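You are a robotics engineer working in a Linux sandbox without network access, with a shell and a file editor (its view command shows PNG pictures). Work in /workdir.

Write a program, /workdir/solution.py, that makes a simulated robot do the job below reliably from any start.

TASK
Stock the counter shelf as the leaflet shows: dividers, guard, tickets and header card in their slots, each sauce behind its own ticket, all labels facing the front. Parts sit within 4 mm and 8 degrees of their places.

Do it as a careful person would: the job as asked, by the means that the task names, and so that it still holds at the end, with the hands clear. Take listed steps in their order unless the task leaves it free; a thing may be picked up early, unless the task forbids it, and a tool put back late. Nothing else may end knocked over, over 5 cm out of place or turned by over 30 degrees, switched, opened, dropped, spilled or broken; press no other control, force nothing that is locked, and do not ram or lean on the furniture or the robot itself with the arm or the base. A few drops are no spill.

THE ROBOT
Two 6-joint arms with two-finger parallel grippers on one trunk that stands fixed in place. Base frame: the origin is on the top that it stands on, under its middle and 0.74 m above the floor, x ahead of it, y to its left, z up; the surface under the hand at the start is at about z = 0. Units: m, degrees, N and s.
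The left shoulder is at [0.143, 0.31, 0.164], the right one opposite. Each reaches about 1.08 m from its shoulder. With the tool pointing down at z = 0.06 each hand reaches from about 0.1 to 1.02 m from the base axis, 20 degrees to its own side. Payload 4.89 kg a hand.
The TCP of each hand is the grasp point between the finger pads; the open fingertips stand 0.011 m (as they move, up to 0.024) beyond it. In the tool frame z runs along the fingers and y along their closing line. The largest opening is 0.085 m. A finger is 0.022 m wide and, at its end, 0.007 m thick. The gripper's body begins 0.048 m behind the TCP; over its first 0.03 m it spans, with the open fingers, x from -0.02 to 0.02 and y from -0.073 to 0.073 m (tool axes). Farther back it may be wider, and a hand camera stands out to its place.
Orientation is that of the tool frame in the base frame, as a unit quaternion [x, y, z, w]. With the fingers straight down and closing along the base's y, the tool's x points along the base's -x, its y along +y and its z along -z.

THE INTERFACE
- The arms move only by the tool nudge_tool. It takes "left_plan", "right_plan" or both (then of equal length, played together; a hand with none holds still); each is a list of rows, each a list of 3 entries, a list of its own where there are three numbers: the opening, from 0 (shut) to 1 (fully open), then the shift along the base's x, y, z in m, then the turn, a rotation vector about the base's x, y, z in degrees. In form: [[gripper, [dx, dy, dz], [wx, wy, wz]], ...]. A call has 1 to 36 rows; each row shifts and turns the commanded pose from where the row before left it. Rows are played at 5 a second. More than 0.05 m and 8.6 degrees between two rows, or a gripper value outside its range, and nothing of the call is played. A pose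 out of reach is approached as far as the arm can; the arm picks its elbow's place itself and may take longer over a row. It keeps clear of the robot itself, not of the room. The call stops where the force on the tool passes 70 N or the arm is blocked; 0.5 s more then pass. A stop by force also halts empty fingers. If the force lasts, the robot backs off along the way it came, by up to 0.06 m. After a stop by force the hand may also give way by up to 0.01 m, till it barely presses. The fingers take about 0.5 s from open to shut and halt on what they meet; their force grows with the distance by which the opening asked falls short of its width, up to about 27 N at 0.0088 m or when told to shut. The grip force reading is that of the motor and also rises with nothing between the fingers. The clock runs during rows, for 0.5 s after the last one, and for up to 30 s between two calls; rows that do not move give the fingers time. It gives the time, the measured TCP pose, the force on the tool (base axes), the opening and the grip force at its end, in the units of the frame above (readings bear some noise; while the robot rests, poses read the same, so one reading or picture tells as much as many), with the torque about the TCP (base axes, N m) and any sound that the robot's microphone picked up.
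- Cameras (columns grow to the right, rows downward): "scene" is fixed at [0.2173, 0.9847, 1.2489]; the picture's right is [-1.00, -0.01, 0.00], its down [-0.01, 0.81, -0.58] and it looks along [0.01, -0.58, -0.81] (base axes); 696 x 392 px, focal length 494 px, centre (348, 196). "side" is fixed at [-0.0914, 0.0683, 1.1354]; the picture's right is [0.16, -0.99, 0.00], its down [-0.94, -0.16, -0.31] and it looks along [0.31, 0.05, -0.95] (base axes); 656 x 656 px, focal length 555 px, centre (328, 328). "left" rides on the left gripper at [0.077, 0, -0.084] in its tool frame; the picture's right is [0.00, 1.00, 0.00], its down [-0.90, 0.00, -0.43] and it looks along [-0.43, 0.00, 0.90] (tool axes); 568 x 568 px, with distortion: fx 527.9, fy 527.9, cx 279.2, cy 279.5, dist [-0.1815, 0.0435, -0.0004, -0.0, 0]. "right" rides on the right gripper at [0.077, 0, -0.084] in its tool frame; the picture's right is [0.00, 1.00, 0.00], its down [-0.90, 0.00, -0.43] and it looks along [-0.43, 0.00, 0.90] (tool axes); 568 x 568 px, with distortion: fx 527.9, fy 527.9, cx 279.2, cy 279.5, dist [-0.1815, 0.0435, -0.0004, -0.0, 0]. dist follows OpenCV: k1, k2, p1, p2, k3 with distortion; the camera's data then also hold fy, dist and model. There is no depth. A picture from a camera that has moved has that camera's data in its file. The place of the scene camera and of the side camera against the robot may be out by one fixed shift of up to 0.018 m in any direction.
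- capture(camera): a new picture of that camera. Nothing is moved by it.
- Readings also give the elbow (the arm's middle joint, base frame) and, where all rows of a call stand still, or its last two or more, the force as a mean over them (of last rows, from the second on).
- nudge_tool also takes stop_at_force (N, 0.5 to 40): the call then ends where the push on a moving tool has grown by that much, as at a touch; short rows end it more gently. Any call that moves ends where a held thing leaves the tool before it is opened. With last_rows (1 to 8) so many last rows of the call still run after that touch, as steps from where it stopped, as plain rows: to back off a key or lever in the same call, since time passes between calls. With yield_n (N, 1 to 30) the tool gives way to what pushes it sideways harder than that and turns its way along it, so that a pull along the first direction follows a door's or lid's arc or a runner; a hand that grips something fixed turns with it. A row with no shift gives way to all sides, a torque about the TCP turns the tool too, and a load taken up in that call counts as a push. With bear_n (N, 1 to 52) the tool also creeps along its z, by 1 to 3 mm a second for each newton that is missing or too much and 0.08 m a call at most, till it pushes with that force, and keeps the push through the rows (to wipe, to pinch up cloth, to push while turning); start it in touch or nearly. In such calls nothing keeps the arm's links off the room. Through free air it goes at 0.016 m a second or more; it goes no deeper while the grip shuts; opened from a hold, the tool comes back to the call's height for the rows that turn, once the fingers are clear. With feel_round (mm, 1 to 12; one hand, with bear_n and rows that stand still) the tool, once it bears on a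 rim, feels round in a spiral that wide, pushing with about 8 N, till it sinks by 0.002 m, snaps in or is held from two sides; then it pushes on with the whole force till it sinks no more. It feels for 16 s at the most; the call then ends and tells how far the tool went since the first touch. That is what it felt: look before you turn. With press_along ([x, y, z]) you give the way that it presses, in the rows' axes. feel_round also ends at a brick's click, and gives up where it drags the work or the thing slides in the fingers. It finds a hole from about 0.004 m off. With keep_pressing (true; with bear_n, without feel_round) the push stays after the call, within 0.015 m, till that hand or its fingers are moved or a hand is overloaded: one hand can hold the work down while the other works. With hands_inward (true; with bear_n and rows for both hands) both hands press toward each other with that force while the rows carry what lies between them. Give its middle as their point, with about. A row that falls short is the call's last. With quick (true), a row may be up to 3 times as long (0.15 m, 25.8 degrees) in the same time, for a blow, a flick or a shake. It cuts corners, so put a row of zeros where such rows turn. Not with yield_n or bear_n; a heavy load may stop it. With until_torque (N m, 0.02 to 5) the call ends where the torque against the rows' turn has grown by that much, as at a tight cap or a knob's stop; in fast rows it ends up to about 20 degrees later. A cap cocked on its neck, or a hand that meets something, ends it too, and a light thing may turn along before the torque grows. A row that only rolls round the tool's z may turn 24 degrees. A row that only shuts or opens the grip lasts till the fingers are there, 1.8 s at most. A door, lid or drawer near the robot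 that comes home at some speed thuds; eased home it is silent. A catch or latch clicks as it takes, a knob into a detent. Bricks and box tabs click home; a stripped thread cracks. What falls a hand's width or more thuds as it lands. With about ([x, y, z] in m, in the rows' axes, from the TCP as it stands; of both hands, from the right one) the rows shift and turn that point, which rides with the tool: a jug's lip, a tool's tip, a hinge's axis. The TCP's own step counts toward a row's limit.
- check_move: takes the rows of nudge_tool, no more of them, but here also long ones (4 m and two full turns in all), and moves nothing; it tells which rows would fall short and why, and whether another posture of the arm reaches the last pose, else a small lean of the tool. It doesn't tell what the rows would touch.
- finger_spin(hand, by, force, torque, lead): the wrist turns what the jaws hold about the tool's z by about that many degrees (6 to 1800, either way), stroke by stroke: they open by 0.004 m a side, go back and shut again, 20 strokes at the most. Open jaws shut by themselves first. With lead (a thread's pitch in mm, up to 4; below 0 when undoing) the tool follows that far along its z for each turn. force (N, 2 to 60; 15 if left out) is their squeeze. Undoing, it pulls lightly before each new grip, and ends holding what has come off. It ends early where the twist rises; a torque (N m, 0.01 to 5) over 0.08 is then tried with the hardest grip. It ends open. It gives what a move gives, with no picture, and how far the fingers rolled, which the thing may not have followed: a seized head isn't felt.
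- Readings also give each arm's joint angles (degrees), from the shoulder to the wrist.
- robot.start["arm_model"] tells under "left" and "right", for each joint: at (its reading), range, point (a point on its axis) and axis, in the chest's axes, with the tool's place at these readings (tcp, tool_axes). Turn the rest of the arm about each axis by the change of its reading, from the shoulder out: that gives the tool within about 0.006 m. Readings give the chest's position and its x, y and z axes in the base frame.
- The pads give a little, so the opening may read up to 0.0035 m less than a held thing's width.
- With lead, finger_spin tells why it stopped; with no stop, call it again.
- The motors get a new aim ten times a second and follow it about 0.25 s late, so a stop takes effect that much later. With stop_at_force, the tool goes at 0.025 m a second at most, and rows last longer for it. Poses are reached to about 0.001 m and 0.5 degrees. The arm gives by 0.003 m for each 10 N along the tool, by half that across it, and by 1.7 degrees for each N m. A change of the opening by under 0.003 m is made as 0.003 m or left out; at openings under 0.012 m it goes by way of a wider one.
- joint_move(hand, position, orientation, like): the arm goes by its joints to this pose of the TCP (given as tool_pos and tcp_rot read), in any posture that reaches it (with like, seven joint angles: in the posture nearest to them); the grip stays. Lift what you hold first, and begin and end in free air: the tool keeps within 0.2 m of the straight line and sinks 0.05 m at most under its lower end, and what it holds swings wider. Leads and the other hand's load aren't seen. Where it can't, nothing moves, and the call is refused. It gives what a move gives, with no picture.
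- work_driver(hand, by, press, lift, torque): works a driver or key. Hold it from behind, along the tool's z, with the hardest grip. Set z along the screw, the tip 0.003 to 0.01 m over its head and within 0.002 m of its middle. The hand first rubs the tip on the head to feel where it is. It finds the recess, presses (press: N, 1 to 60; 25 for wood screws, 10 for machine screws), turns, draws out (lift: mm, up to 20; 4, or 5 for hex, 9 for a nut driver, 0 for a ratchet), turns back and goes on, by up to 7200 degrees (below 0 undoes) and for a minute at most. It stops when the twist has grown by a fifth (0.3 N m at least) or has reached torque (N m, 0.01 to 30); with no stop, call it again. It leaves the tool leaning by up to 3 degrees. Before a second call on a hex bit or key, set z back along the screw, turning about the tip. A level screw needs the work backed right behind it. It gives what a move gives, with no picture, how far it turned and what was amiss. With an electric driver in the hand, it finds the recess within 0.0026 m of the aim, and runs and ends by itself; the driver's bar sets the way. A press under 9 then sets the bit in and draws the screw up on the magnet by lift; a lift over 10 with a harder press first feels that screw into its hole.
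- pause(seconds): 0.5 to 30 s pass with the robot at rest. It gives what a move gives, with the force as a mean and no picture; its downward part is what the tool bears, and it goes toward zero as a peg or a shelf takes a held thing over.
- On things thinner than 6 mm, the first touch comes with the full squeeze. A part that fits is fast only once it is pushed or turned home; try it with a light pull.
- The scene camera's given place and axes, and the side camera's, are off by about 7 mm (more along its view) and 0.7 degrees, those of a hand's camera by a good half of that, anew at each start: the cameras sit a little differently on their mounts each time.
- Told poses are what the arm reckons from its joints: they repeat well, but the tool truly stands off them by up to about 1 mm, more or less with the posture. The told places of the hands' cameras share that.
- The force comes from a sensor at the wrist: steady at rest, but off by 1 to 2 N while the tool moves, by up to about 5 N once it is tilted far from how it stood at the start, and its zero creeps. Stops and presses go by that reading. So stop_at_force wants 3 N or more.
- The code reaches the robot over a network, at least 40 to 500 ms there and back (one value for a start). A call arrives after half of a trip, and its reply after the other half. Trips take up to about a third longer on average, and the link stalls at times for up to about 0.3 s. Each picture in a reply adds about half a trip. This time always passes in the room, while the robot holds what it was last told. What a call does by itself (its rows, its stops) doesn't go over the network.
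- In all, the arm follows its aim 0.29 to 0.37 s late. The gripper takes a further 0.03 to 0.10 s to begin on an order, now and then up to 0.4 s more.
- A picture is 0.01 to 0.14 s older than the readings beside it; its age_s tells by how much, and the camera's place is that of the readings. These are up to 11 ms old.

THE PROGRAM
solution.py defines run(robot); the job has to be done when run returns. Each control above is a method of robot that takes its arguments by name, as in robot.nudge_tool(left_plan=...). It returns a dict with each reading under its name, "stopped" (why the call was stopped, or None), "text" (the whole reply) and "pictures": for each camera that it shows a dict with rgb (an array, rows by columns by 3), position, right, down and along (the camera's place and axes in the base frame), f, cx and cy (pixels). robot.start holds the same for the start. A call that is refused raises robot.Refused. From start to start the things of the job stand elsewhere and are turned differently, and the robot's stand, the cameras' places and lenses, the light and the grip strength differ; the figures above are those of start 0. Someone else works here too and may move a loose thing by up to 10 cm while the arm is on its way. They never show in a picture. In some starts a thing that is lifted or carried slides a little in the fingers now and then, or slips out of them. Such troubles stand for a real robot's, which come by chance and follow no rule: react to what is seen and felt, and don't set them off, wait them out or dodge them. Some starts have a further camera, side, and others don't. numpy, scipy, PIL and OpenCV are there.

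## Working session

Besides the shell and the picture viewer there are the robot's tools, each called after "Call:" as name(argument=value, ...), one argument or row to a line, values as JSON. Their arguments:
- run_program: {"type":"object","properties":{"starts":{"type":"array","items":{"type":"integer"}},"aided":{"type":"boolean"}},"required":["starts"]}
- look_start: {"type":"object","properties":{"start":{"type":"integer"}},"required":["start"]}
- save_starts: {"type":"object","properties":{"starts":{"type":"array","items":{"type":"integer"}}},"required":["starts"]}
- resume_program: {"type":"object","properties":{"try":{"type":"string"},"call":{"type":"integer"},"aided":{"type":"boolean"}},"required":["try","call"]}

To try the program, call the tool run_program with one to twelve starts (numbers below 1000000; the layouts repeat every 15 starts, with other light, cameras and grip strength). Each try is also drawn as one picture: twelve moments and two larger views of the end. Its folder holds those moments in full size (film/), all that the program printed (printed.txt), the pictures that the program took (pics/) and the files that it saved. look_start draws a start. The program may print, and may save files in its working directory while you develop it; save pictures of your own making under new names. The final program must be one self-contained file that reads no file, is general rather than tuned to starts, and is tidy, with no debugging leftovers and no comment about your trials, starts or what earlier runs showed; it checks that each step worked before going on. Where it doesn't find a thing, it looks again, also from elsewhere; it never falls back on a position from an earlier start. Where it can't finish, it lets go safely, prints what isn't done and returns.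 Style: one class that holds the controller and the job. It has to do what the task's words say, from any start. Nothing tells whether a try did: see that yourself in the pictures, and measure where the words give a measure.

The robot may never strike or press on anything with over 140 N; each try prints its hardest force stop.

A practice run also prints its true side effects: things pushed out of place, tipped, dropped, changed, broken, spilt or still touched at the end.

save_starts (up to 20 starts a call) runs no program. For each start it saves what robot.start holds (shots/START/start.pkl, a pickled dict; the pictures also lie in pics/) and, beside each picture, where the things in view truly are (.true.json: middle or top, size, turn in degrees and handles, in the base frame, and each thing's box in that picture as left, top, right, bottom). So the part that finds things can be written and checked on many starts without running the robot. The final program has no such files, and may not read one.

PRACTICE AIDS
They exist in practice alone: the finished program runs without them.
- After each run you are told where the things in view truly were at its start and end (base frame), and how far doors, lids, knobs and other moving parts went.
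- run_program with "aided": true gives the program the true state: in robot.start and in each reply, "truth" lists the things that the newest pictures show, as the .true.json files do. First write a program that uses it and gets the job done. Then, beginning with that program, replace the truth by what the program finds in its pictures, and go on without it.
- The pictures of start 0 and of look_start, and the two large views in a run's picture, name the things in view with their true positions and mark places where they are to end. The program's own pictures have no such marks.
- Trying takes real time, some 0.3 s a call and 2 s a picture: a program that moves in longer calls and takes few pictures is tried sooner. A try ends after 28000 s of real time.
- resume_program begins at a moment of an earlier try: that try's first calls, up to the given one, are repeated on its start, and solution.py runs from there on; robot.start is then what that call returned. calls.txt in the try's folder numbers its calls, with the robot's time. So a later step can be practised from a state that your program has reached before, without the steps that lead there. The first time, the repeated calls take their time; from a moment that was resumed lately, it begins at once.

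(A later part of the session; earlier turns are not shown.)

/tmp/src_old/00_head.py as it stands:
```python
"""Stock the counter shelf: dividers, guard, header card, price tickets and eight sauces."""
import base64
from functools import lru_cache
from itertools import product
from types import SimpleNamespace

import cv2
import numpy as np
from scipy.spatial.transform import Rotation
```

View /tmp/m.png

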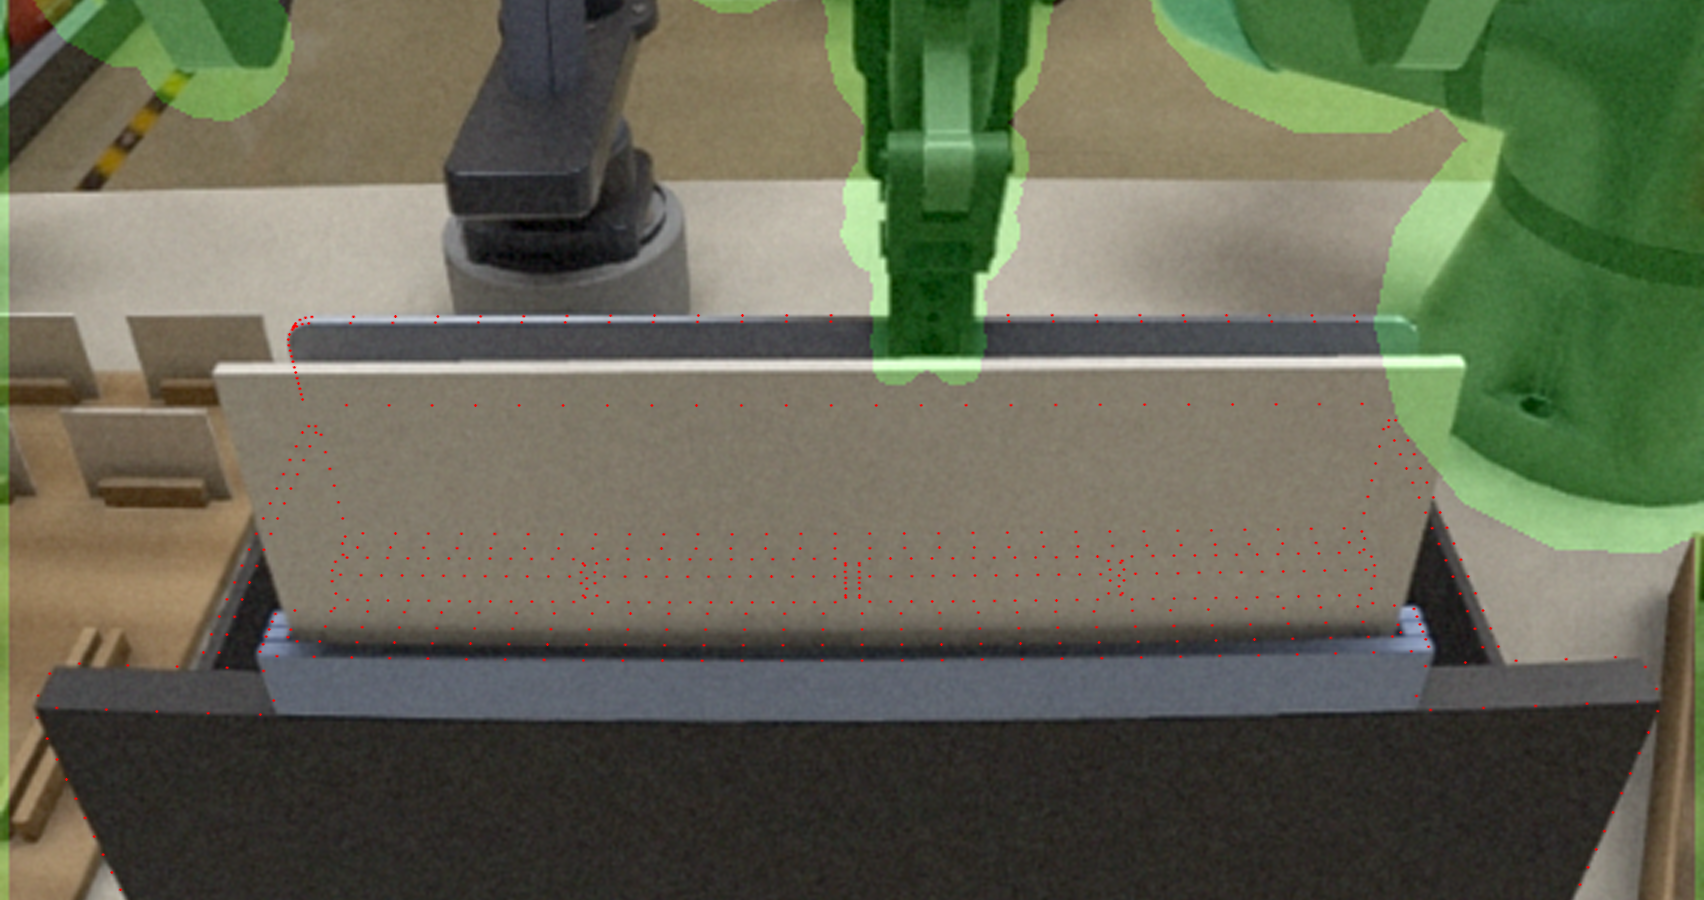

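```bash
cd /workdir && wc -l src/* && cat src/00_head.py src/10_geometry.py src/20_robot.py src/30_things.py
```

```text
    8 src/00_head.py
   93 src/10_geometry.py
  141 src/20_robot.py
  306 src/30_things.py
  259 src/40_vision.py
   85 src/45_labels.py
   48 src/60_class.py
  151 src/62_plan.py
  100 src/63_move.py
  103 src/64_look.py
  155 src/65_survey.py
  161 src/70_carry.py
  147 src/80_job.py
    2 src/90_run.py
 1759 total
"""Stock the counter shelf: dividers, guard, header card, price tickets and eight sauces."""
from functools import lru_cache
from itertools import islice, permutations, product
from types import SimpleNamespace

import cv2
import numpy as np
from scipy.spatial.transform import Rotation
# ---------------------------------------------------------------- geometry (mm, degrees)

UP = np.array([0.0, 0.0, 1.0])


def unit(v):
    return v / np.maximum(np.sqrt(dot(v, v)), 1e-9)[..., None]


def dot(a, b):
    return np.einsum('...i,...i->...', a, b)


def wrap(angle):
    return (angle + 180.0) % 360.0 - 180.0


def shift(x=0.0, y=0.0, z=0.0):
    pose = np.eye(4)
    pose[:3, 3] = x, y, z
    return pose


def turn(x=0.0, y=0.0, z=0.0):
    pose = np.eye(4)
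    pose[:3, :3] = Rotation.from_rotvec([x, y, z], degrees=True).as_matrix()
    return pose


def stand(x, y, yaw, z=0.0):
    return shift(x, y, z) @ turn(z=yaw)


def twist(v):
    return shift(*v[:3]) @ turn(*v[3:])


def untwist(pose):
    return np.r_[pose[:3, 3], Rotation.from_matrix(pose[:3, :3]).as_rotvec(degrees=True)]


def invert(pose):
    return np.linalg.inv(pose)


def apply(pose, points):
    return np.asarray(points, float) @ pose[:3, :3].T + pose[:3, 3]


def yaw_of(pose):
    return np.degrees(np.arctan2(pose[1, 0] - pose[0, 1], pose[0, 0] + pose[1, 1]))


def tilt_of(pose):
    return np.degrees(np.arccos(np.clip(pose[2, 2], -1, 1)))


def step_between(a, b):
    """Shift and rotation vector, both in base axes, that lead from pose a to pose b."""
    return b[:3, 3] - a[:3, 3], Rotation.from_matrix(b[:3, :3] @ a[:3, :3].T).as_rotvec(degrees=True)


def line(a, b, step=5.0, angle=3.0):
    """Poses along the straight way from a (left out) to b."""
    move, spin = step_between(a, b)
    count = int(max(np.linalg.norm(move) / step, np.linalg.norm(spin) / angle)) + 1
    share = np.arange(1, count + 1)[:, None] / count
    poses = np.tile(np.eye(4), (count, 1, 1))
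    poses[:, :3, :3] = Rotation.from_rotvec(share * spin, degrees=True).as_matrix() @ a[:3, :3]
    poses[:, :3, 3] = a[:3, 3] + share * move
    return poses


def box(x0, x1, y0, y1, z0, z1):
    return np.sort(np.array([[x0, y0, z0], [x1, y1, z1]], float), axis=0)


def box_distance(points, boxes):
    """Signed distance of points (..., 3) from the nearest of some boxes (n, 2, 3)."""
    flat = np.ascontiguousarray(np.reshape(points, (-1, 3)).T)[:, None]
    low, high = np.ascontiguousarray(boxes.transpose(1, 2, 0))[..., None]
    over = np.maximum(low - flat, flat - high)
    return (np.sqrt((np.maximum(over, 0) ** 2).sum(0)) + np.minimum(over.max(0), 0)).min(0).reshape(points.shape[:-1])


def segment_distance(points, a, b):
    way = b - a
    off = points - a
    off = off - np.clip(dot(off, way) / np.maximum(dot(way, way), 1e-9), 0, 1)[..., None] * way
    return np.sqrt(dot(off, off))


DOWN = turn(y=180)
# ---------------------------------------------------------------- the robot's build

HANDS = ('left', 'right')
OTHER = {'left': 'right', 'right': 'left'}
SIDE = {'left': -1.0, 'right': 1.0}
SHOULDER = {'left': np.array([60.0, 420.0, 164.0]), 'right': np.array([60.0, -420.0, 164.0])}
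FOOT, UPPER_ARM, FOREARM, OFFSET, WRIST, TOOL = 101.0, 425.0, 392.0, 134.0, 100.0, 242.0
JOINT_LOW = np.array([-166.0, -90.0, 14.0, -55.0, 20.0, -171.0])
JOINT_HIGH = np.array([166.0, 105.0, 157.5, 250.0, 160.0, 171.0])
HIGH = np.array([-12.0, 72.0])
PARKED = np.array([100.0, -15.0, 40.0, 25.0, 90.0, 0.0])
FULL_OPENING = 85.2
CAMERA_SLANT = 25.4
CAMERA = shift(77, 0, -84) @ turn(y=-CAMERA_SLANT)
MAST = [((0, 0, 40), (0, 0, 41), 52), ((-13, 0, 102), (-250, 0, 1020), 32), ((-112, -10, 850), (-100, 20, 1140), 55)]


def joints_for(hand, poses):
    """Joint angles (..., 6) for tool poses; not a number where the arm does not reach."""
    side, along = SIDE[hand], poses[..., :3, 2]
    wrist = poses[..., :3, 3] - TOOL * along - SHOULDER[hand]
    with np.errstate(invalid='ignore', divide='ignore'):
        skew = np.arcsin(OFFSET / np.hypot(wrist[..., 0], wrist[..., 1]))
        heading = np.arctan2(wrist[..., 1], wrist[..., 0]) - side * skew
        out = np.stack([np.cos(heading), np.sin(heading), 0 * heading], -1)
        across = side * np.cross(UP, out)
        link = unit(side * np.cross(along, across))
        end = wrist - WRIST * link
        reach, rise = dot(end, out), end[..., 2]
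        elbow = np.arccos((reach ** 2 + rise ** 2 - UPPER_ARM ** 2 - FOREARM ** 2) / (2 * UPPER_ARM * FOREARM))
        lean = np.arctan2(reach, rise) - np.arctan2(FOREARM * np.sin(elbow), UPPER_ARM + FOREARM * np.cos(elbow))
        pitch = lean + elbow + np.arctan2(link[..., 2], dot(link, out))
        sway = np.arccos(np.clip(dot(along, across), -1, 1))
        roll = side * np.arctan2(dot(poses[..., :3, 1], link), -dot(poses[..., :3, 0], link))
    angles = np.degrees(np.stack([side * heading, lean, elbow, pitch, sway, roll], -1))
    angles[..., 0] = wrap(angles[..., 0])
    return angles


def skeleton(hand, joints):
    """Elbow, wrist, the arm's sideways direction and the tool pose for joint angles (..., 6)."""
    side = SIDE[hand]
    heading, lean, elbow, pitch, sway, roll = np.moveaxis(np.radians(joints), -1, 0)[..., None]
    out = np.concatenate([np.cos(heading), side * np.sin(heading), 0 * heading], -1)
    across = side * np.cross(UP, out)
    upper, fore, link = (np.sin(a) * out + np.cos(a) * UP
                         for a in (lean, lean + elbow, lean + elbow - pitch + np.pi / 2))
    along = np.cos(sway) * across + np.sin(sway) * side * np.cross(across, link)
    ahead = -np.cos(roll) * link - side * np.sin(roll) * np.cross(along, link)
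    middle = SHOULDER[hand] + UPPER_ARM * upper
    wrist = middle + FOREARM * fore
    poses = np.zeros(out.shape[:-1] + (4, 4))
    poses[..., :3, :] = np.stack([ahead, np.cross(along, ahead), along,
                                  wrist + OFFSET * across + WRIST * link + TOOL * along], -1)
    poses[..., 3, 3] = 1
    return middle, wrist, across, poses


def arm_capsules(hand, joints):
    """Ends and radius of foot, shoulder, upper arm, forearm, wrist links and gripper body."""
    middle, wrist, across, poses = skeleton(hand, joints)
    shoulder = SHOULDER[hand] + 0 * middle
    tip, along = poses[..., :3, 3], poses[..., :3, 2]
    return [(shoulder - 130 * UP, shoulder - 129 * UP, FOOT),
            (shoulder, shoulder + 31 * across, 81),
            (shoulder + 136 * across, shoulder + 137 * across, 87),
            (shoulder + 138 * across, middle + 130 * across, 62),
            (middle, wrist, 68),
            (wrist, wrist + OFFSET * across, 56),
            (wrist + OFFSET * across, tip - TOOL * along, 49),
            (tip - TOOL * along, tip - 136 * along, 39)]


def tip_depth(opening):
    """How far the fingertips stand beyond the tool's point."""
    return np.sqrt(57.5 ** 2 - (opening / 2 - 5.7) ** 2) - 33.0


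@lru_cache(maxsize=None)
def hand_spheres(opening):
    """Spheres (x, y, z, radius) in the tool frame that stand for fingers, palm and camera."""
    half, tip, share = opening / 2, tip_depth(opening), opening / FULL_OPENING
    knuckle = np.array([half + 25, tip - 51])
    crank = np.array([57 + 5 * share, -65 - 23 * share])
    finger = [(half + 3.5, tip - 3.5, 3.5, 8)] + [(half + 6.5, tip - back, 6.5, 5.5) for back in (12, 22, 33)]
    finger += [(half + 8, tip - 45, 7, 12), (half + 17, tip - 47, 6, 7)]
    finger += [(*(knuckle + t * (crank - knuckle)), 6.5, 8) for t in (0, 0.33, 0.67, 1)]
    spheres = [(sx * x, sy * y, z, r) for y, z, r, x in finger for sx in (-1, 1) for sy in (-1, 1)]
    spheres += [(0, y, -72, 22) for y in (-12, 12)] + [(0, y, -88, 22) for y in (-24, 24)]
    spheres += [(x, y, -112, 14) for x, y in ((24, 0), (17, 19), (17, -19), (-17, 19), (-17, -19))]
    spheres += [(-44, y, z, 13) for y in (-7, 7) for z in (-94, -113)]
    spheres += [(80, 0, -100, 19), (54, 0, -114, 9)]
    return np.array(spheres, float)


def arm_spheres(hand, joints):
    """Spheres (..., 33, 4) along an arm: 4 for its base, 17 for the long links, then the wrist."""
    spheres = [np.concatenate([a + share * (b - a), np.full(a.shape[:-1] + (1,), radius)], -1)
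               for (a, b, radius), count in zip(arm_capsules(hand, joints), (1, 2, 1, 9, 8, 4, 3, 5))
               for share in np.linspace(0, 1, count)]
    return np.stack(spheres, -2)


def carry(poses, spheres):
    """Spheres of the tool frame, for each of some tool poses, in the base frame."""
    centres = spheres[:, :3] @ np.swapaxes(poses[..., :3, :3], -1, -2) + poses[..., None, :3, 3]
    return np.concatenate([centres, np.broadcast_to(spheres[:, 3:], centres.shape[:-1] + (1,))], -1)


def raised(joints, share):
    """The posture that lies this share of the way up to the high one, with the tool turned the same."""
    lean, elbow = share * (HIGH - joints[1:3])
    return joints + [0, lean, elbow, lean + elbow, 0, 0]


def joint_line(a, b, step=2.5):
    return np.linspace(a, b, int(np.abs(b - a).max() / step) + 2)[1:]


def gaze(target, yaw, slant, distance):
    """The tool pose whose camera looks at a point along a yaw, so far off the vertical."""
    eye = shift(*target) @ turn(z=yaw) @ turn(y=-slant) @ DOWN @ shift(z=-distance)
    return eye @ invert(CAMERA)


def paced(hand, joints):
    """Tool poses, one a row, along a way of postures; the pace eases at each of its bends."""
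    joints = joints[np.r_[True, np.abs(np.diff(joints, axis=0)).max(1) > 1e-6]]
    steps, poses = np.diff(joints, axis=0), skeleton(hand, joints)[3]
    spins = np.einsum('nij,nij->n', poses[1:, :3, :3], poses[:-1, :3, :3])
    effort = np.max([np.linalg.norm(np.diff(poses[:, :3, 3], axis=0), axis=1) / 38, np.abs(steps).max(1, initial=0) / 6,
                     np.degrees(np.arccos(np.clip((spins - 1) / 2, -1, 1))) / 7], 0)
    spent = np.r_[0, np.cumsum(effort)]
    bends = np.flatnonzero(dot(unit(steps[1:]), unit(steps[:-1])) < 0.9) + 1
    marks = spent[np.r_[0, bends, -1]]
    times = []
    for begin, end in zip(marks, marks[1:]):
        count = int(end - begin) + 4
        pace = np.minimum(np.minimum(np.arange(count), np.arange(count)[::-1]) * 0.4 + 0.2, 1)
        times.extend(begin + (end - begin) * np.cumsum(pace) / pace.sum())
    return skeleton(hand, np.transpose([np.interp(times, spent, column) for column in joints.T]))[3]
# ---------------------------------------------------------------- the things of the job
# Every thing has its origin in the middle of its foot. Plates, jars and the leaflet show their
# front toward their own -y; the shelf's x runs from its front to its back.

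LANES = (114.0, 38.0, -38.0, -114.0)
SHELF = np.array(
    [box(-71.2, 66.3, -152, 152, 0, 50), box(-77.6, -71.2, -152, 152, 0, 60), box(66.3, 78.2, -156, 156, 0, 150.3),
     box(-107.2, -77.6, -156, 156, 0, 8), box(-101.3, -97.3, -156, 156, 8, 28),
     box(66.3, 70.4, -105.6, 105.6, 150.3, 166), box(74.3, 78.2, -105.6, 105.6, 150.3, 166)]
    + [box(x, x + 7.5, max(y - 36, -152) if y > -100 else -152, y + 36 if y < 100 else 152, 50, 60)
       for x in (-66.6, 58.7) for y in LANES]
    + [box(-107.2, -101.3, max(y - 8.6, -156), min(y + 8.6, 156), 8, 28) for y in (-152, -76, 0, 76, 152)]
    + [part for s in (-1, 1) for part in (box(-77.6, 66.3, s * 152, s * 156, 0, 100.3),
                                          box(70.4, 74.3, s * 101.4, s * 105.6, 150.3, 166),
                                          box(-11, 11, s * 156, s * 178, 0, 3))])
HOLDERS = ([('divider', 45, y, 0, 40) for y in (99, 147, 195)] + [('guard', 0, 0, 0, 100), ('header', 0, 45, 0, 68)]
           + [('ticket', x, y, -90, 21) for y in (105, 183) for x in (-135, -73.5)])
RACK = np.array(
    [box(-153, 153, -22, 217, 0, 8)]
    + [box(x + s * 1.5, x + s * 5.5, y - half, y + half, 8, 18) if yaw else
       box(x - half, x + half, y + s * 2, y + s * 6, 8, 18) for _, x, y, yaw, half in HOLDERS for s in (-1, 1)])
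TRAY = np.array([box(-122, 122, -122, 122, 0, 4)]
                + [part for s in (-1, 1) for part in (box(-122, 122, s * 119, s * 122, 4, 30),
                                                      box(s * 119, s * 122, -119, 119, 4, 30))])
LEAFLET = np.array([box(-210, 210, 0, 3, 3, 300)])
LEAFLET_LEAN = turn(x=-30)
LEAFLET_DRAWINGS = [[(81, 99), (187, 99), (187, 35), (81, 35), (81, 99)],
                    [(-61, 34), (41, 19), (60, 38), (61, 92)], [(-41, 107), (-24, 127), (42, 116)],
                    [(-194, 176), (-92, 160), (-73, 184), (-74, 233), (-175, 247)]]
LEAFLET_LANES = [[(x, 0, z) for z in (62, 82)] for x in (95, 121.3, 147.7, 174)]
# Round the shelf, the arms keep out of the room behind the counter and off the tops beside it.
BEYOND = np.array([box(405, 2000, -2000, 2000, 0, 2000), box(-2000, 2000, 600, 2000, 0, 290),
                   box(-2000, 2000, -600, -2000, 0, 290)])
FIXTURES = {'shelf': SHELF, 'rack': RACK, 'tray': TRAY, 'leaflet': LEAFLET}
# What each is sought by: its parts, the turns to try, and the share of its edges that must match.
SOUGHT = {'shelf': ([('shelf', np.eye(4))], np.arange(-20, 21, 2), 0.6),
          'rack': ([('rack', np.eye(4))] + [(kind, stand(x, y, yaw, 8)) for kind, x, y, yaw, _ in HOLDERS],
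                   np.arange(-44, 45, 2), 0.38),
          'tray': ([('tray', np.eye(4))], np.arange(-44, 45, 2), 0.33),
          'leaflet': ([('leaflet', LEAFLET_LEAN)], np.arange(-120, -59, 2), 0.52)}

# Length, thickness, height and radius of the upper corners.
PLATES = {'divider': (131, 3, 48, 7), 'guard': (302, 3, 27, 7), 'header': (200, 3, 75, 0.1), 'ticket': (56, 1.6, 40, 0.1)}
# Outline as (height, radius) from the foot up, and the heights of the rings that show as edges.
SQUAT = ([(0, 22), (4, 25.9), (54, 25.9), (61, 22.7), (63.8, 22.7), (63.9, 25.1), (79, 25.1), (80, 24.3)], (7.7, 49.5, 64, 79.5))
JARS = {'peanut': SQUAT, 'sesame': SQUAT,
        'hot pot': ([(0, 22), (4, 25.6), (69, 25.6), (76, 22), (79.6, 22), (79.7, 24.6), (95, 24.6), (96, 23.8)],
                    (7.9, 65.4, 79.8, 95.3)),
        'oyster': ([(0, 21.6), (23, 21.6), (25, 20.3), (50, 27), (100, 27), (107, 24.7), (117.3, 20.5), (118, 19.5)],
                   (11.5, 19.6, 50, 100.3, 117.3))}
SAUCES = tuple(JARS)
# Labels as patches, one over the other: from and to which angle off the front, foot, top, colour.
LABELS = {'peanut': [(0, 360, 7, 48, (110, 58, 25)), (119, 241, 10, 45, (225, 210, 170)), (123, 176, 12, 43, (195, 182, 148)),
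                     (189, 230, 27, 40, (135, 128, 105)), (-25, 25, 41, 46, (150, 100, 70)), (-38, 38, 28, 40, (170, 130, 98)),
                     (-44, 44, 22, 25, (140, 88, 58)), (-60, 60, 7, 17, (150, 110, 58))],
          'sesame': [(0, 360, 7, 48, (65, 125, 95)), (119, 241, 10, 45, (215, 195, 155)), (123, 176, 21, 43, (185, 168, 135)),
                     (189, 230, 27, 40, (135, 125, 105)), (-24, 24, 42, 46, (130, 165, 130)), (-40, 40, 28, 40, (160, 180, 145)),
                     (-46, 46, 21, 25, (110, 150, 120)), (-14, 14, 9, 16, (185, 185, 140)),
                     (52, 67, 7, 48, (100, 125, 90)), (-67, -52, 7, 48, (100, 125, 90))],
          'hot pot': [(0, 360, 7, 65, (220, 200, 160)), (123, 177, 15, 57, (185, 168, 135)), (191, 233, 35, 54, (135, 120, 100)),
                      (-24, 24, 56, 61, (185, 168, 135)), (-40, 40, 40, 49, (160, 147, 118)), (-45, 45, 28, 32, (190, 173, 138)),
                      (-60, 60, 7, 16, (55, 68, 75)), (0, 60, 7, 20, (55, 68, 75)),
                      (-21, 21, 15, 21, (180, 110, 55)), (-14, 14, 10, 15, (180, 110, 55))],
          'oyster': [(0, 360, 49, 99, (210, 190, 145)), (-118, 118, 49, 61, (45, 70, 100)), (123, 176, 55, 93, (180, 165, 128)),
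                     (189, 227, 73, 90, (125, 115, 90)), (-24, 24, 91, 96, (180, 165, 125)), (-29, 29, 76, 88, (130, 122, 108)),
                     (-45, 45, 67, 71, (175, 158, 122)), (-18, 18, 53, 62, (170, 155, 125))]}
# Patches of a ticket (x, z): its yellow ground, its band, and the top and the body of its little picture.
TICKET_PATCHES = [((-26, -12, -11, 26), range(3, 23, 2)), ((-26, -24.5, -23, -21.5, 21.5, 23, 24.5, 26), (29, 31, 33, 35, 37)),
                  ((-21, -19, -17), (18, 19, 20)), ((-21, -19, -17), (8, 9, 10))]
# The colours of the last three on each sauce's ticket, as logarithms against the ground.
TICKET_COLOURS = {'peanut': [(-0.45, -0.77, -0.08), (-0.05, -0.04, 0.73), (-0.42, -0.72, -0.04)],
                  'sesame': [(-0.94, -0.47, 0.39), (-0.83, -0.45, 0.36), (-0.84, -0.3, 0.52)],
                  'hot pot': [(-0.35, -0.92, -0.15), (-0.27, -0.77, -0.06), (0.04, 0.06, 0.9)],
                  'oyster': [(-1.1, -0.82, 0.48), (-0.06, -0.05, 0.76), (-0.94, -0.93, 0.02)]}

# How far below its top the fingertips reach on a plate, or the pads bear on a jar.
GRIP_DEPTH = {'divider': 26, 'guard': 13.5, 'header': 32, 'ticket': 12, 'peanut': 8, 'sesame': 8, 'hot pot': 8, 'oyster': 20}
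GRIP_OFFSETS = {'divider': (0, -15, 15, -30, 30), 'guard': (0, -20, 20, -38, 38), 'header': (0, -25, 25, -50, 50),
                'ticket': (0, -8, 8, -16, 16)}
# How far above its place a thing is clear of every rim round it.
RIM = {'divider': 10, 'guard': 50, 'header': 16, 'ticket': 20, **dict.fromkeys(SAUCES, 48)}
# How deep a plate sits in its slot.
SLOT = {'divider': 10, 'guard': 10, 'header': 16, 'ticket': 16}
# The steps of the leaflet. The guard waits for the header, which stands close by it in the rack.
STEPS = [('divider', 'header'), ('guard',), tuple(sauce + ' ticket' for sauce in SAUCES), SAUCES[::-1]]


def places_for(lanes):
    """The places in the shelf's frame, by the name of what belongs there, for sauces in these lanes."""
    places = {'divider': [stand(0, y, 0, 50) for y in (76, 0, -76)],
              'header': [stand(72.35, 0, -90, 150.3)], 'guard': [stand(-68.7, 0, -90, 50)]}
    for sauce, y in zip(lanes, LANES):
        places[sauce + ' ticket'] = [stand(-102.7, y, -90, 8)]
        places[sauce] = [stand(x, y, -90, 50) for x in (29, -29)]
    return places


def crease_samples(boxes):
    """Points and directions along those edges of a set of boxes that are real creases."""
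    points, ways = [], []
    for (low, high), axis, a, b in product(boxes, range(3), (0, 1), (0, 1)):
        count = int(np.clip((high - low)[axis] / 6, 2, 30))
        share = np.roll(np.c_[(np.arange(count) + 0.5) / count, np.full(count, a), np.full(count, b)], axis, 1)
        points.append(low + share * (high - low))
        ways.append(np.tile(np.eye(3)[axis], (count, 1)))
    points, ways = np.concatenate(points), np.concatenate(ways)
    filled = 0
    for a, b in product((-0.3, 0.3), repeat=2):
        probe = points + a * np.roll(ways, 1, 1) + b * np.roll(ways, 2, 1)
        filled = filled + ((box_distance(probe, boxes) < 0) | (probe[:, 2] < 0))
    crease = filled % 2 == 1
    points, first = np.unique(points[crease].round(2), axis=0, return_index=True)
    return points, ways[crease][first]


def stroke_samples(strokes):
    """Points and directions along lines drawn on the plane y = 0."""
    points, ways = [], []
    for stroke in strokes:
        corners = np.insert(np.array(stroke, float), 1, 0, 1)
        for a, b in zip(corners, corners[1:]):
            inner = np.linspace(a, b, int(np.linalg.norm(b - a) / 4) + 3)[1:-1]
            points.append(inner)
            ways.append(np.tile(unit(b - a), (len(inner), 1)))
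    return np.concatenate(points), np.concatenate(ways)


@lru_cache(maxsize=None)
def fixture_samples(kind):
    if kind == 'leaflet':
        return stroke_samples(LEAFLET_DRAWINGS + [[(-210, 3), (210, 3), (210, 300), (-210, 300), (-210, 3)]])
    return crease_samples(FIXTURES[kind])


@lru_cache(maxsize=None)
def plate_rim(kind):
    """Points round a plate's middle plane, and the outward directions there."""
    length, _, height, radius = PLATES[kind]
    corners = [(length / 2 - radius, height - radius, radius), (radius - length / 2, height - radius, radius),
               (0.1 - length / 2, 0.1, 0.1), (length / 2 - 0.1, 0.1, 0.1)]
    rim = []
    for quarter, (x, z, r) in enumerate(corners):
        for angle in np.radians(90 * quarter + np.linspace(0, 90, 7)):
            out = np.array([np.cos(angle), 0, np.sin(angle)])
            rim.append(np.r_[np.array([x, 0, z]) + r * out, out, r > 1])
        x, z, r = corners[(quarter + 1) % 4]
        start, end = rim[-1][:3], np.array([x, 0, z]) + r * out
        count = int(np.clip(np.linalg.norm(end - start) / 2.5, 10, 24))
        rim += [np.r_[point, out, 1] for point in np.linspace(start, end, count + 2)[1:-1]]
    rim = np.array(rim)
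    return rim[:, :3], rim[:, 3:6], rim[:, 6] > 0


def plate_samples(kind, eye):
    half = PLATES[kind][1] / 2
    rim, out, smooth = plate_rim(kind)
    along = np.cross([0, 1, 0], out)
    facing = dot(eye - rim, out) > 0
    points, ways = [], []
    for side in (-half, half):
        shown = smooth & (facing | (eye[1] * np.sign(side) > half))
        points.append(rim[shown] + [0, side, 0])
        ways.append(along[shown])
    for end in rim[facing != np.roll(facing, 1)]:
        points.append(end + np.outer([-0.4, -0.2, 0, 0.2, 0.4], [0, half, 0]))
        ways.append(np.tile([0.0, 1.0, 0.0], (5, 1)))
    return np.concatenate(points), np.concatenate(ways)


def jar_samples(kind, eye):
    outline, rings = JARS[kind]
    heights, radii = np.transpose(outline)
    angle = np.radians(np.arange(0, 360, 7.5))
    out = np.c_[np.cos(angle), np.sin(angle), 0 * angle]
    points, ways = [], []
    for height in rings:
        ring = np.interp(height, heights, radii) * out + height * UP
        facing = dot(unit(eye - ring), out) > 0.1
        top = height == rings[-1] and eye[2] > height
        points.append(ring[facing | top])
        ways.append(np.cross(UP, out)[facing | top])
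    for (z0, r0), (z1, r1) in zip(outline, outline[1:]):
        slope = (r1 - r0) / (z1 - z0)
        for z in np.arange(z0 + 2, z1 - 1, 3.0):
            radius = r0 + slope * (z - z0)
            cosine = (radius + slope * (eye[2] - z)) / max(np.hypot(*eye[:2]), 1e-6)
            if abs(cosine) < 0.9:
                angle = np.arctan2(eye[1], eye[0]) + np.array([-1, 1]) * np.arccos(cosine)
                side = np.c_[np.cos(angle), np.sin(angle), 0 * angle]
                points.append(radius * side + z * UP)
                ways.append(unit(slope * side + UP))
    return np.concatenate(points), np.concatenate(ways)


def edge_samples(kind, eye):
    """Points and directions of a thing's edges, as far as they face an eye given in its own frame."""
    if kind in PLATES:
        return plate_samples(kind, eye)
    if kind in JARS:
        return jar_samples(kind, eye)
    points, ways = fixture_samples(kind)
    shown = ~hides(kind, points, eye)
    return points[shown], ways[shown]


def size_of(kind):
    """Length, thickness and height of a plate or jar."""
    if kind in PLATES:
        return np.array(PLATES[kind][:3], float)
    height, radius = np.max(JARS[kind][0], axis=0)
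    return np.array([2 * radius, 2 * radius, height])


def boxes_of(kind):
    if kind in FIXTURES:
        return FIXTURES[kind]
    length, thickness, height = size_of(kind)
    return box(-length / 2, length / 2, -thickness / 2, thickness / 2, 0, height)[None]


@lru_cache(maxsize=None)
def bounds_of(kind):
    """Middle and radius of a ball round a thing."""
    low, high = boxes_of(kind).min((0, 1)), boxes_of(kind).max((0, 1))
    return (low + high) / 2, np.linalg.norm(high - low) / 2


def hides(kind, points, eye, grow=-0.2):
    """Which of the points the thing hides from the eye; all in the thing's frame."""
    way = eye - points
    way = np.where(np.abs(way) < 1e-9, 1e-9, way)
    boxes = boxes_of(kind)
    enter, leave = 0.0, 1.0
    for k in range(3):
        a, b = ((boxes[:, end, k, None] + more - points[:, k]) / way[:, k] for end, more in ((0, -grow), (1, grow)))
        enter, leave = np.maximum(enter, np.minimum(a, b)), np.minimum(leave, np.maximum(a, b))
    if kind in JARS:
        flat, level = points[:, :2], way[:, :2]
        nearest = flat + np.clip(-dot(flat, level) / dot(level, level), enter[0], leave[0])[:, None] * level
        return (leave > enter)[0] & (dot(nearest, nearest) < (boxes[0, 1, 0] + grow) ** 2)
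    return (leave > enter).any(0)


def distance_to(thing, points):
    """Signed distance of points in the base frame from a thing."""
    local = apply(invert(thing.pose), points)
    if thing.kind in JARS:
        local = np.stack([np.hypot(local[..., 0], local[..., 1]), 0 * local[..., 0], local[..., 2]], -1)
    return box_distance(local, boxes_of(thing.kind))


@lru_cache(maxsize=None)
def thing_spheres(kind):
    """Spheres that fill a jar, or that line a plate's rim."""
    length, thickness, height = size_of(kind)
    if kind in JARS:
        foot = [(21 * np.cos(a), 21 * np.sin(a), 4, 4) for a in np.arange(10) * np.pi / 5]
        return np.array(foot + [(0, 0, z, length / 2) for z in np.linspace(length / 2, height - length / 2, 4)])
    rim = [(x, 0, z) for x in np.linspace(-length / 2, length / 2, int(length / 14) + 1) for z in (0, height)]
    rim += [(x, 0, z) for x in (-length / 2, length / 2) for z in np.linspace(0, height, 5)[1:-1]]
    return np.c_[rim, np.full(len(rim), thickness / 2)]


def grasps_of(kind):
    """Tool poses in a thing's frame that hold it well, and how much each is to be avoided."""
    if kind == 'rack':
        grasps = [stand(x, y, yaw, 10.5) @ shift(x=share * (half - 14)) @ turn(z=flip) @ DOWN @ shift(z=-tip_depth(12))
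                  for _, x, y, yaw, half in HOLDERS[:5] for share in (-1, -0.5, 0, 0.5, 1) for flip in (0, 180)]
        return np.array(grasps), np.linalg.norm(np.array(grasps)[:, :3, 3] - bounds_of(kind)[0], axis=1) / 30
    length, width, height = size_of(kind)
    grasps, costs = [], []
    if kind in PLATES:
        for offset, tilt, flip in product(GRIP_OFFSETS[kind], range(-45, 46, 9), (0, 180)):
            tip = height - GRIP_DEPTH[kind] + 11 * abs(np.sin(np.radians(tilt)))
            grasps.append(shift(offset, 0, tip) @ turn(y=tilt) @ turn(z=flip) @ DOWN @ shift(z=-tip_depth(width)))
            costs.append(abs(tilt) / 5 + 25 * abs(offset) / length)
    else:
        for yaw, tilt in product(range(0, 360, 10), (-30, -20, -10, 0, 10, 20, 30, 45)):
            middle = shift(z=height - GRIP_DEPTH[kind])
            grasps.append(middle @ turn(z=yaw) @ turn(y=tilt) @ DOWN @ shift(z=11 - tip_depth(width)))
            costs.append(abs(tilt) / 5)
    return np.array(grasps), np.array(costs)


def squared(grasp):
    """A grasp as it is once the pads have closed: the thing upright between them and in their middle."""
    across = unit(grasp[:3, 1] * [abs(grasp[0, 1]) > 0.05, 1, 0])
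    along = unit(grasp[:3, 2] - dot(grasp[:3, 2], across) * across)
    square = np.eye(4)
    square[:3] = np.c_[np.cross(across, along), across, along, grasp[:3, 3] - dot(grasp[:3, 3], across) * across]
    return square


def opening_for(kind):
    """The opening with which the fingers go round a thing."""
    return 14 if kind in PLATES else 25 if kind == 'rack' else round(size_of(kind)[1]) + 12


def new_thing(kind, pose):
    return SimpleNamespace(kind=kind, pose=pose, name=kind, source=None, done=False)


def stands_on(fixture, thing):
    """Whether a plate or jar is within the outline of a fixture."""
    foot, corners = apply(invert(fixture.pose), thing.pose[:3, 3])[:2], boxes_of(fixture.kind)[..., :2]
    return thing.kind not in FIXTURES and (foot > corners.min((0, 1))).all() and (foot < corners.max((0, 1))).all()
```

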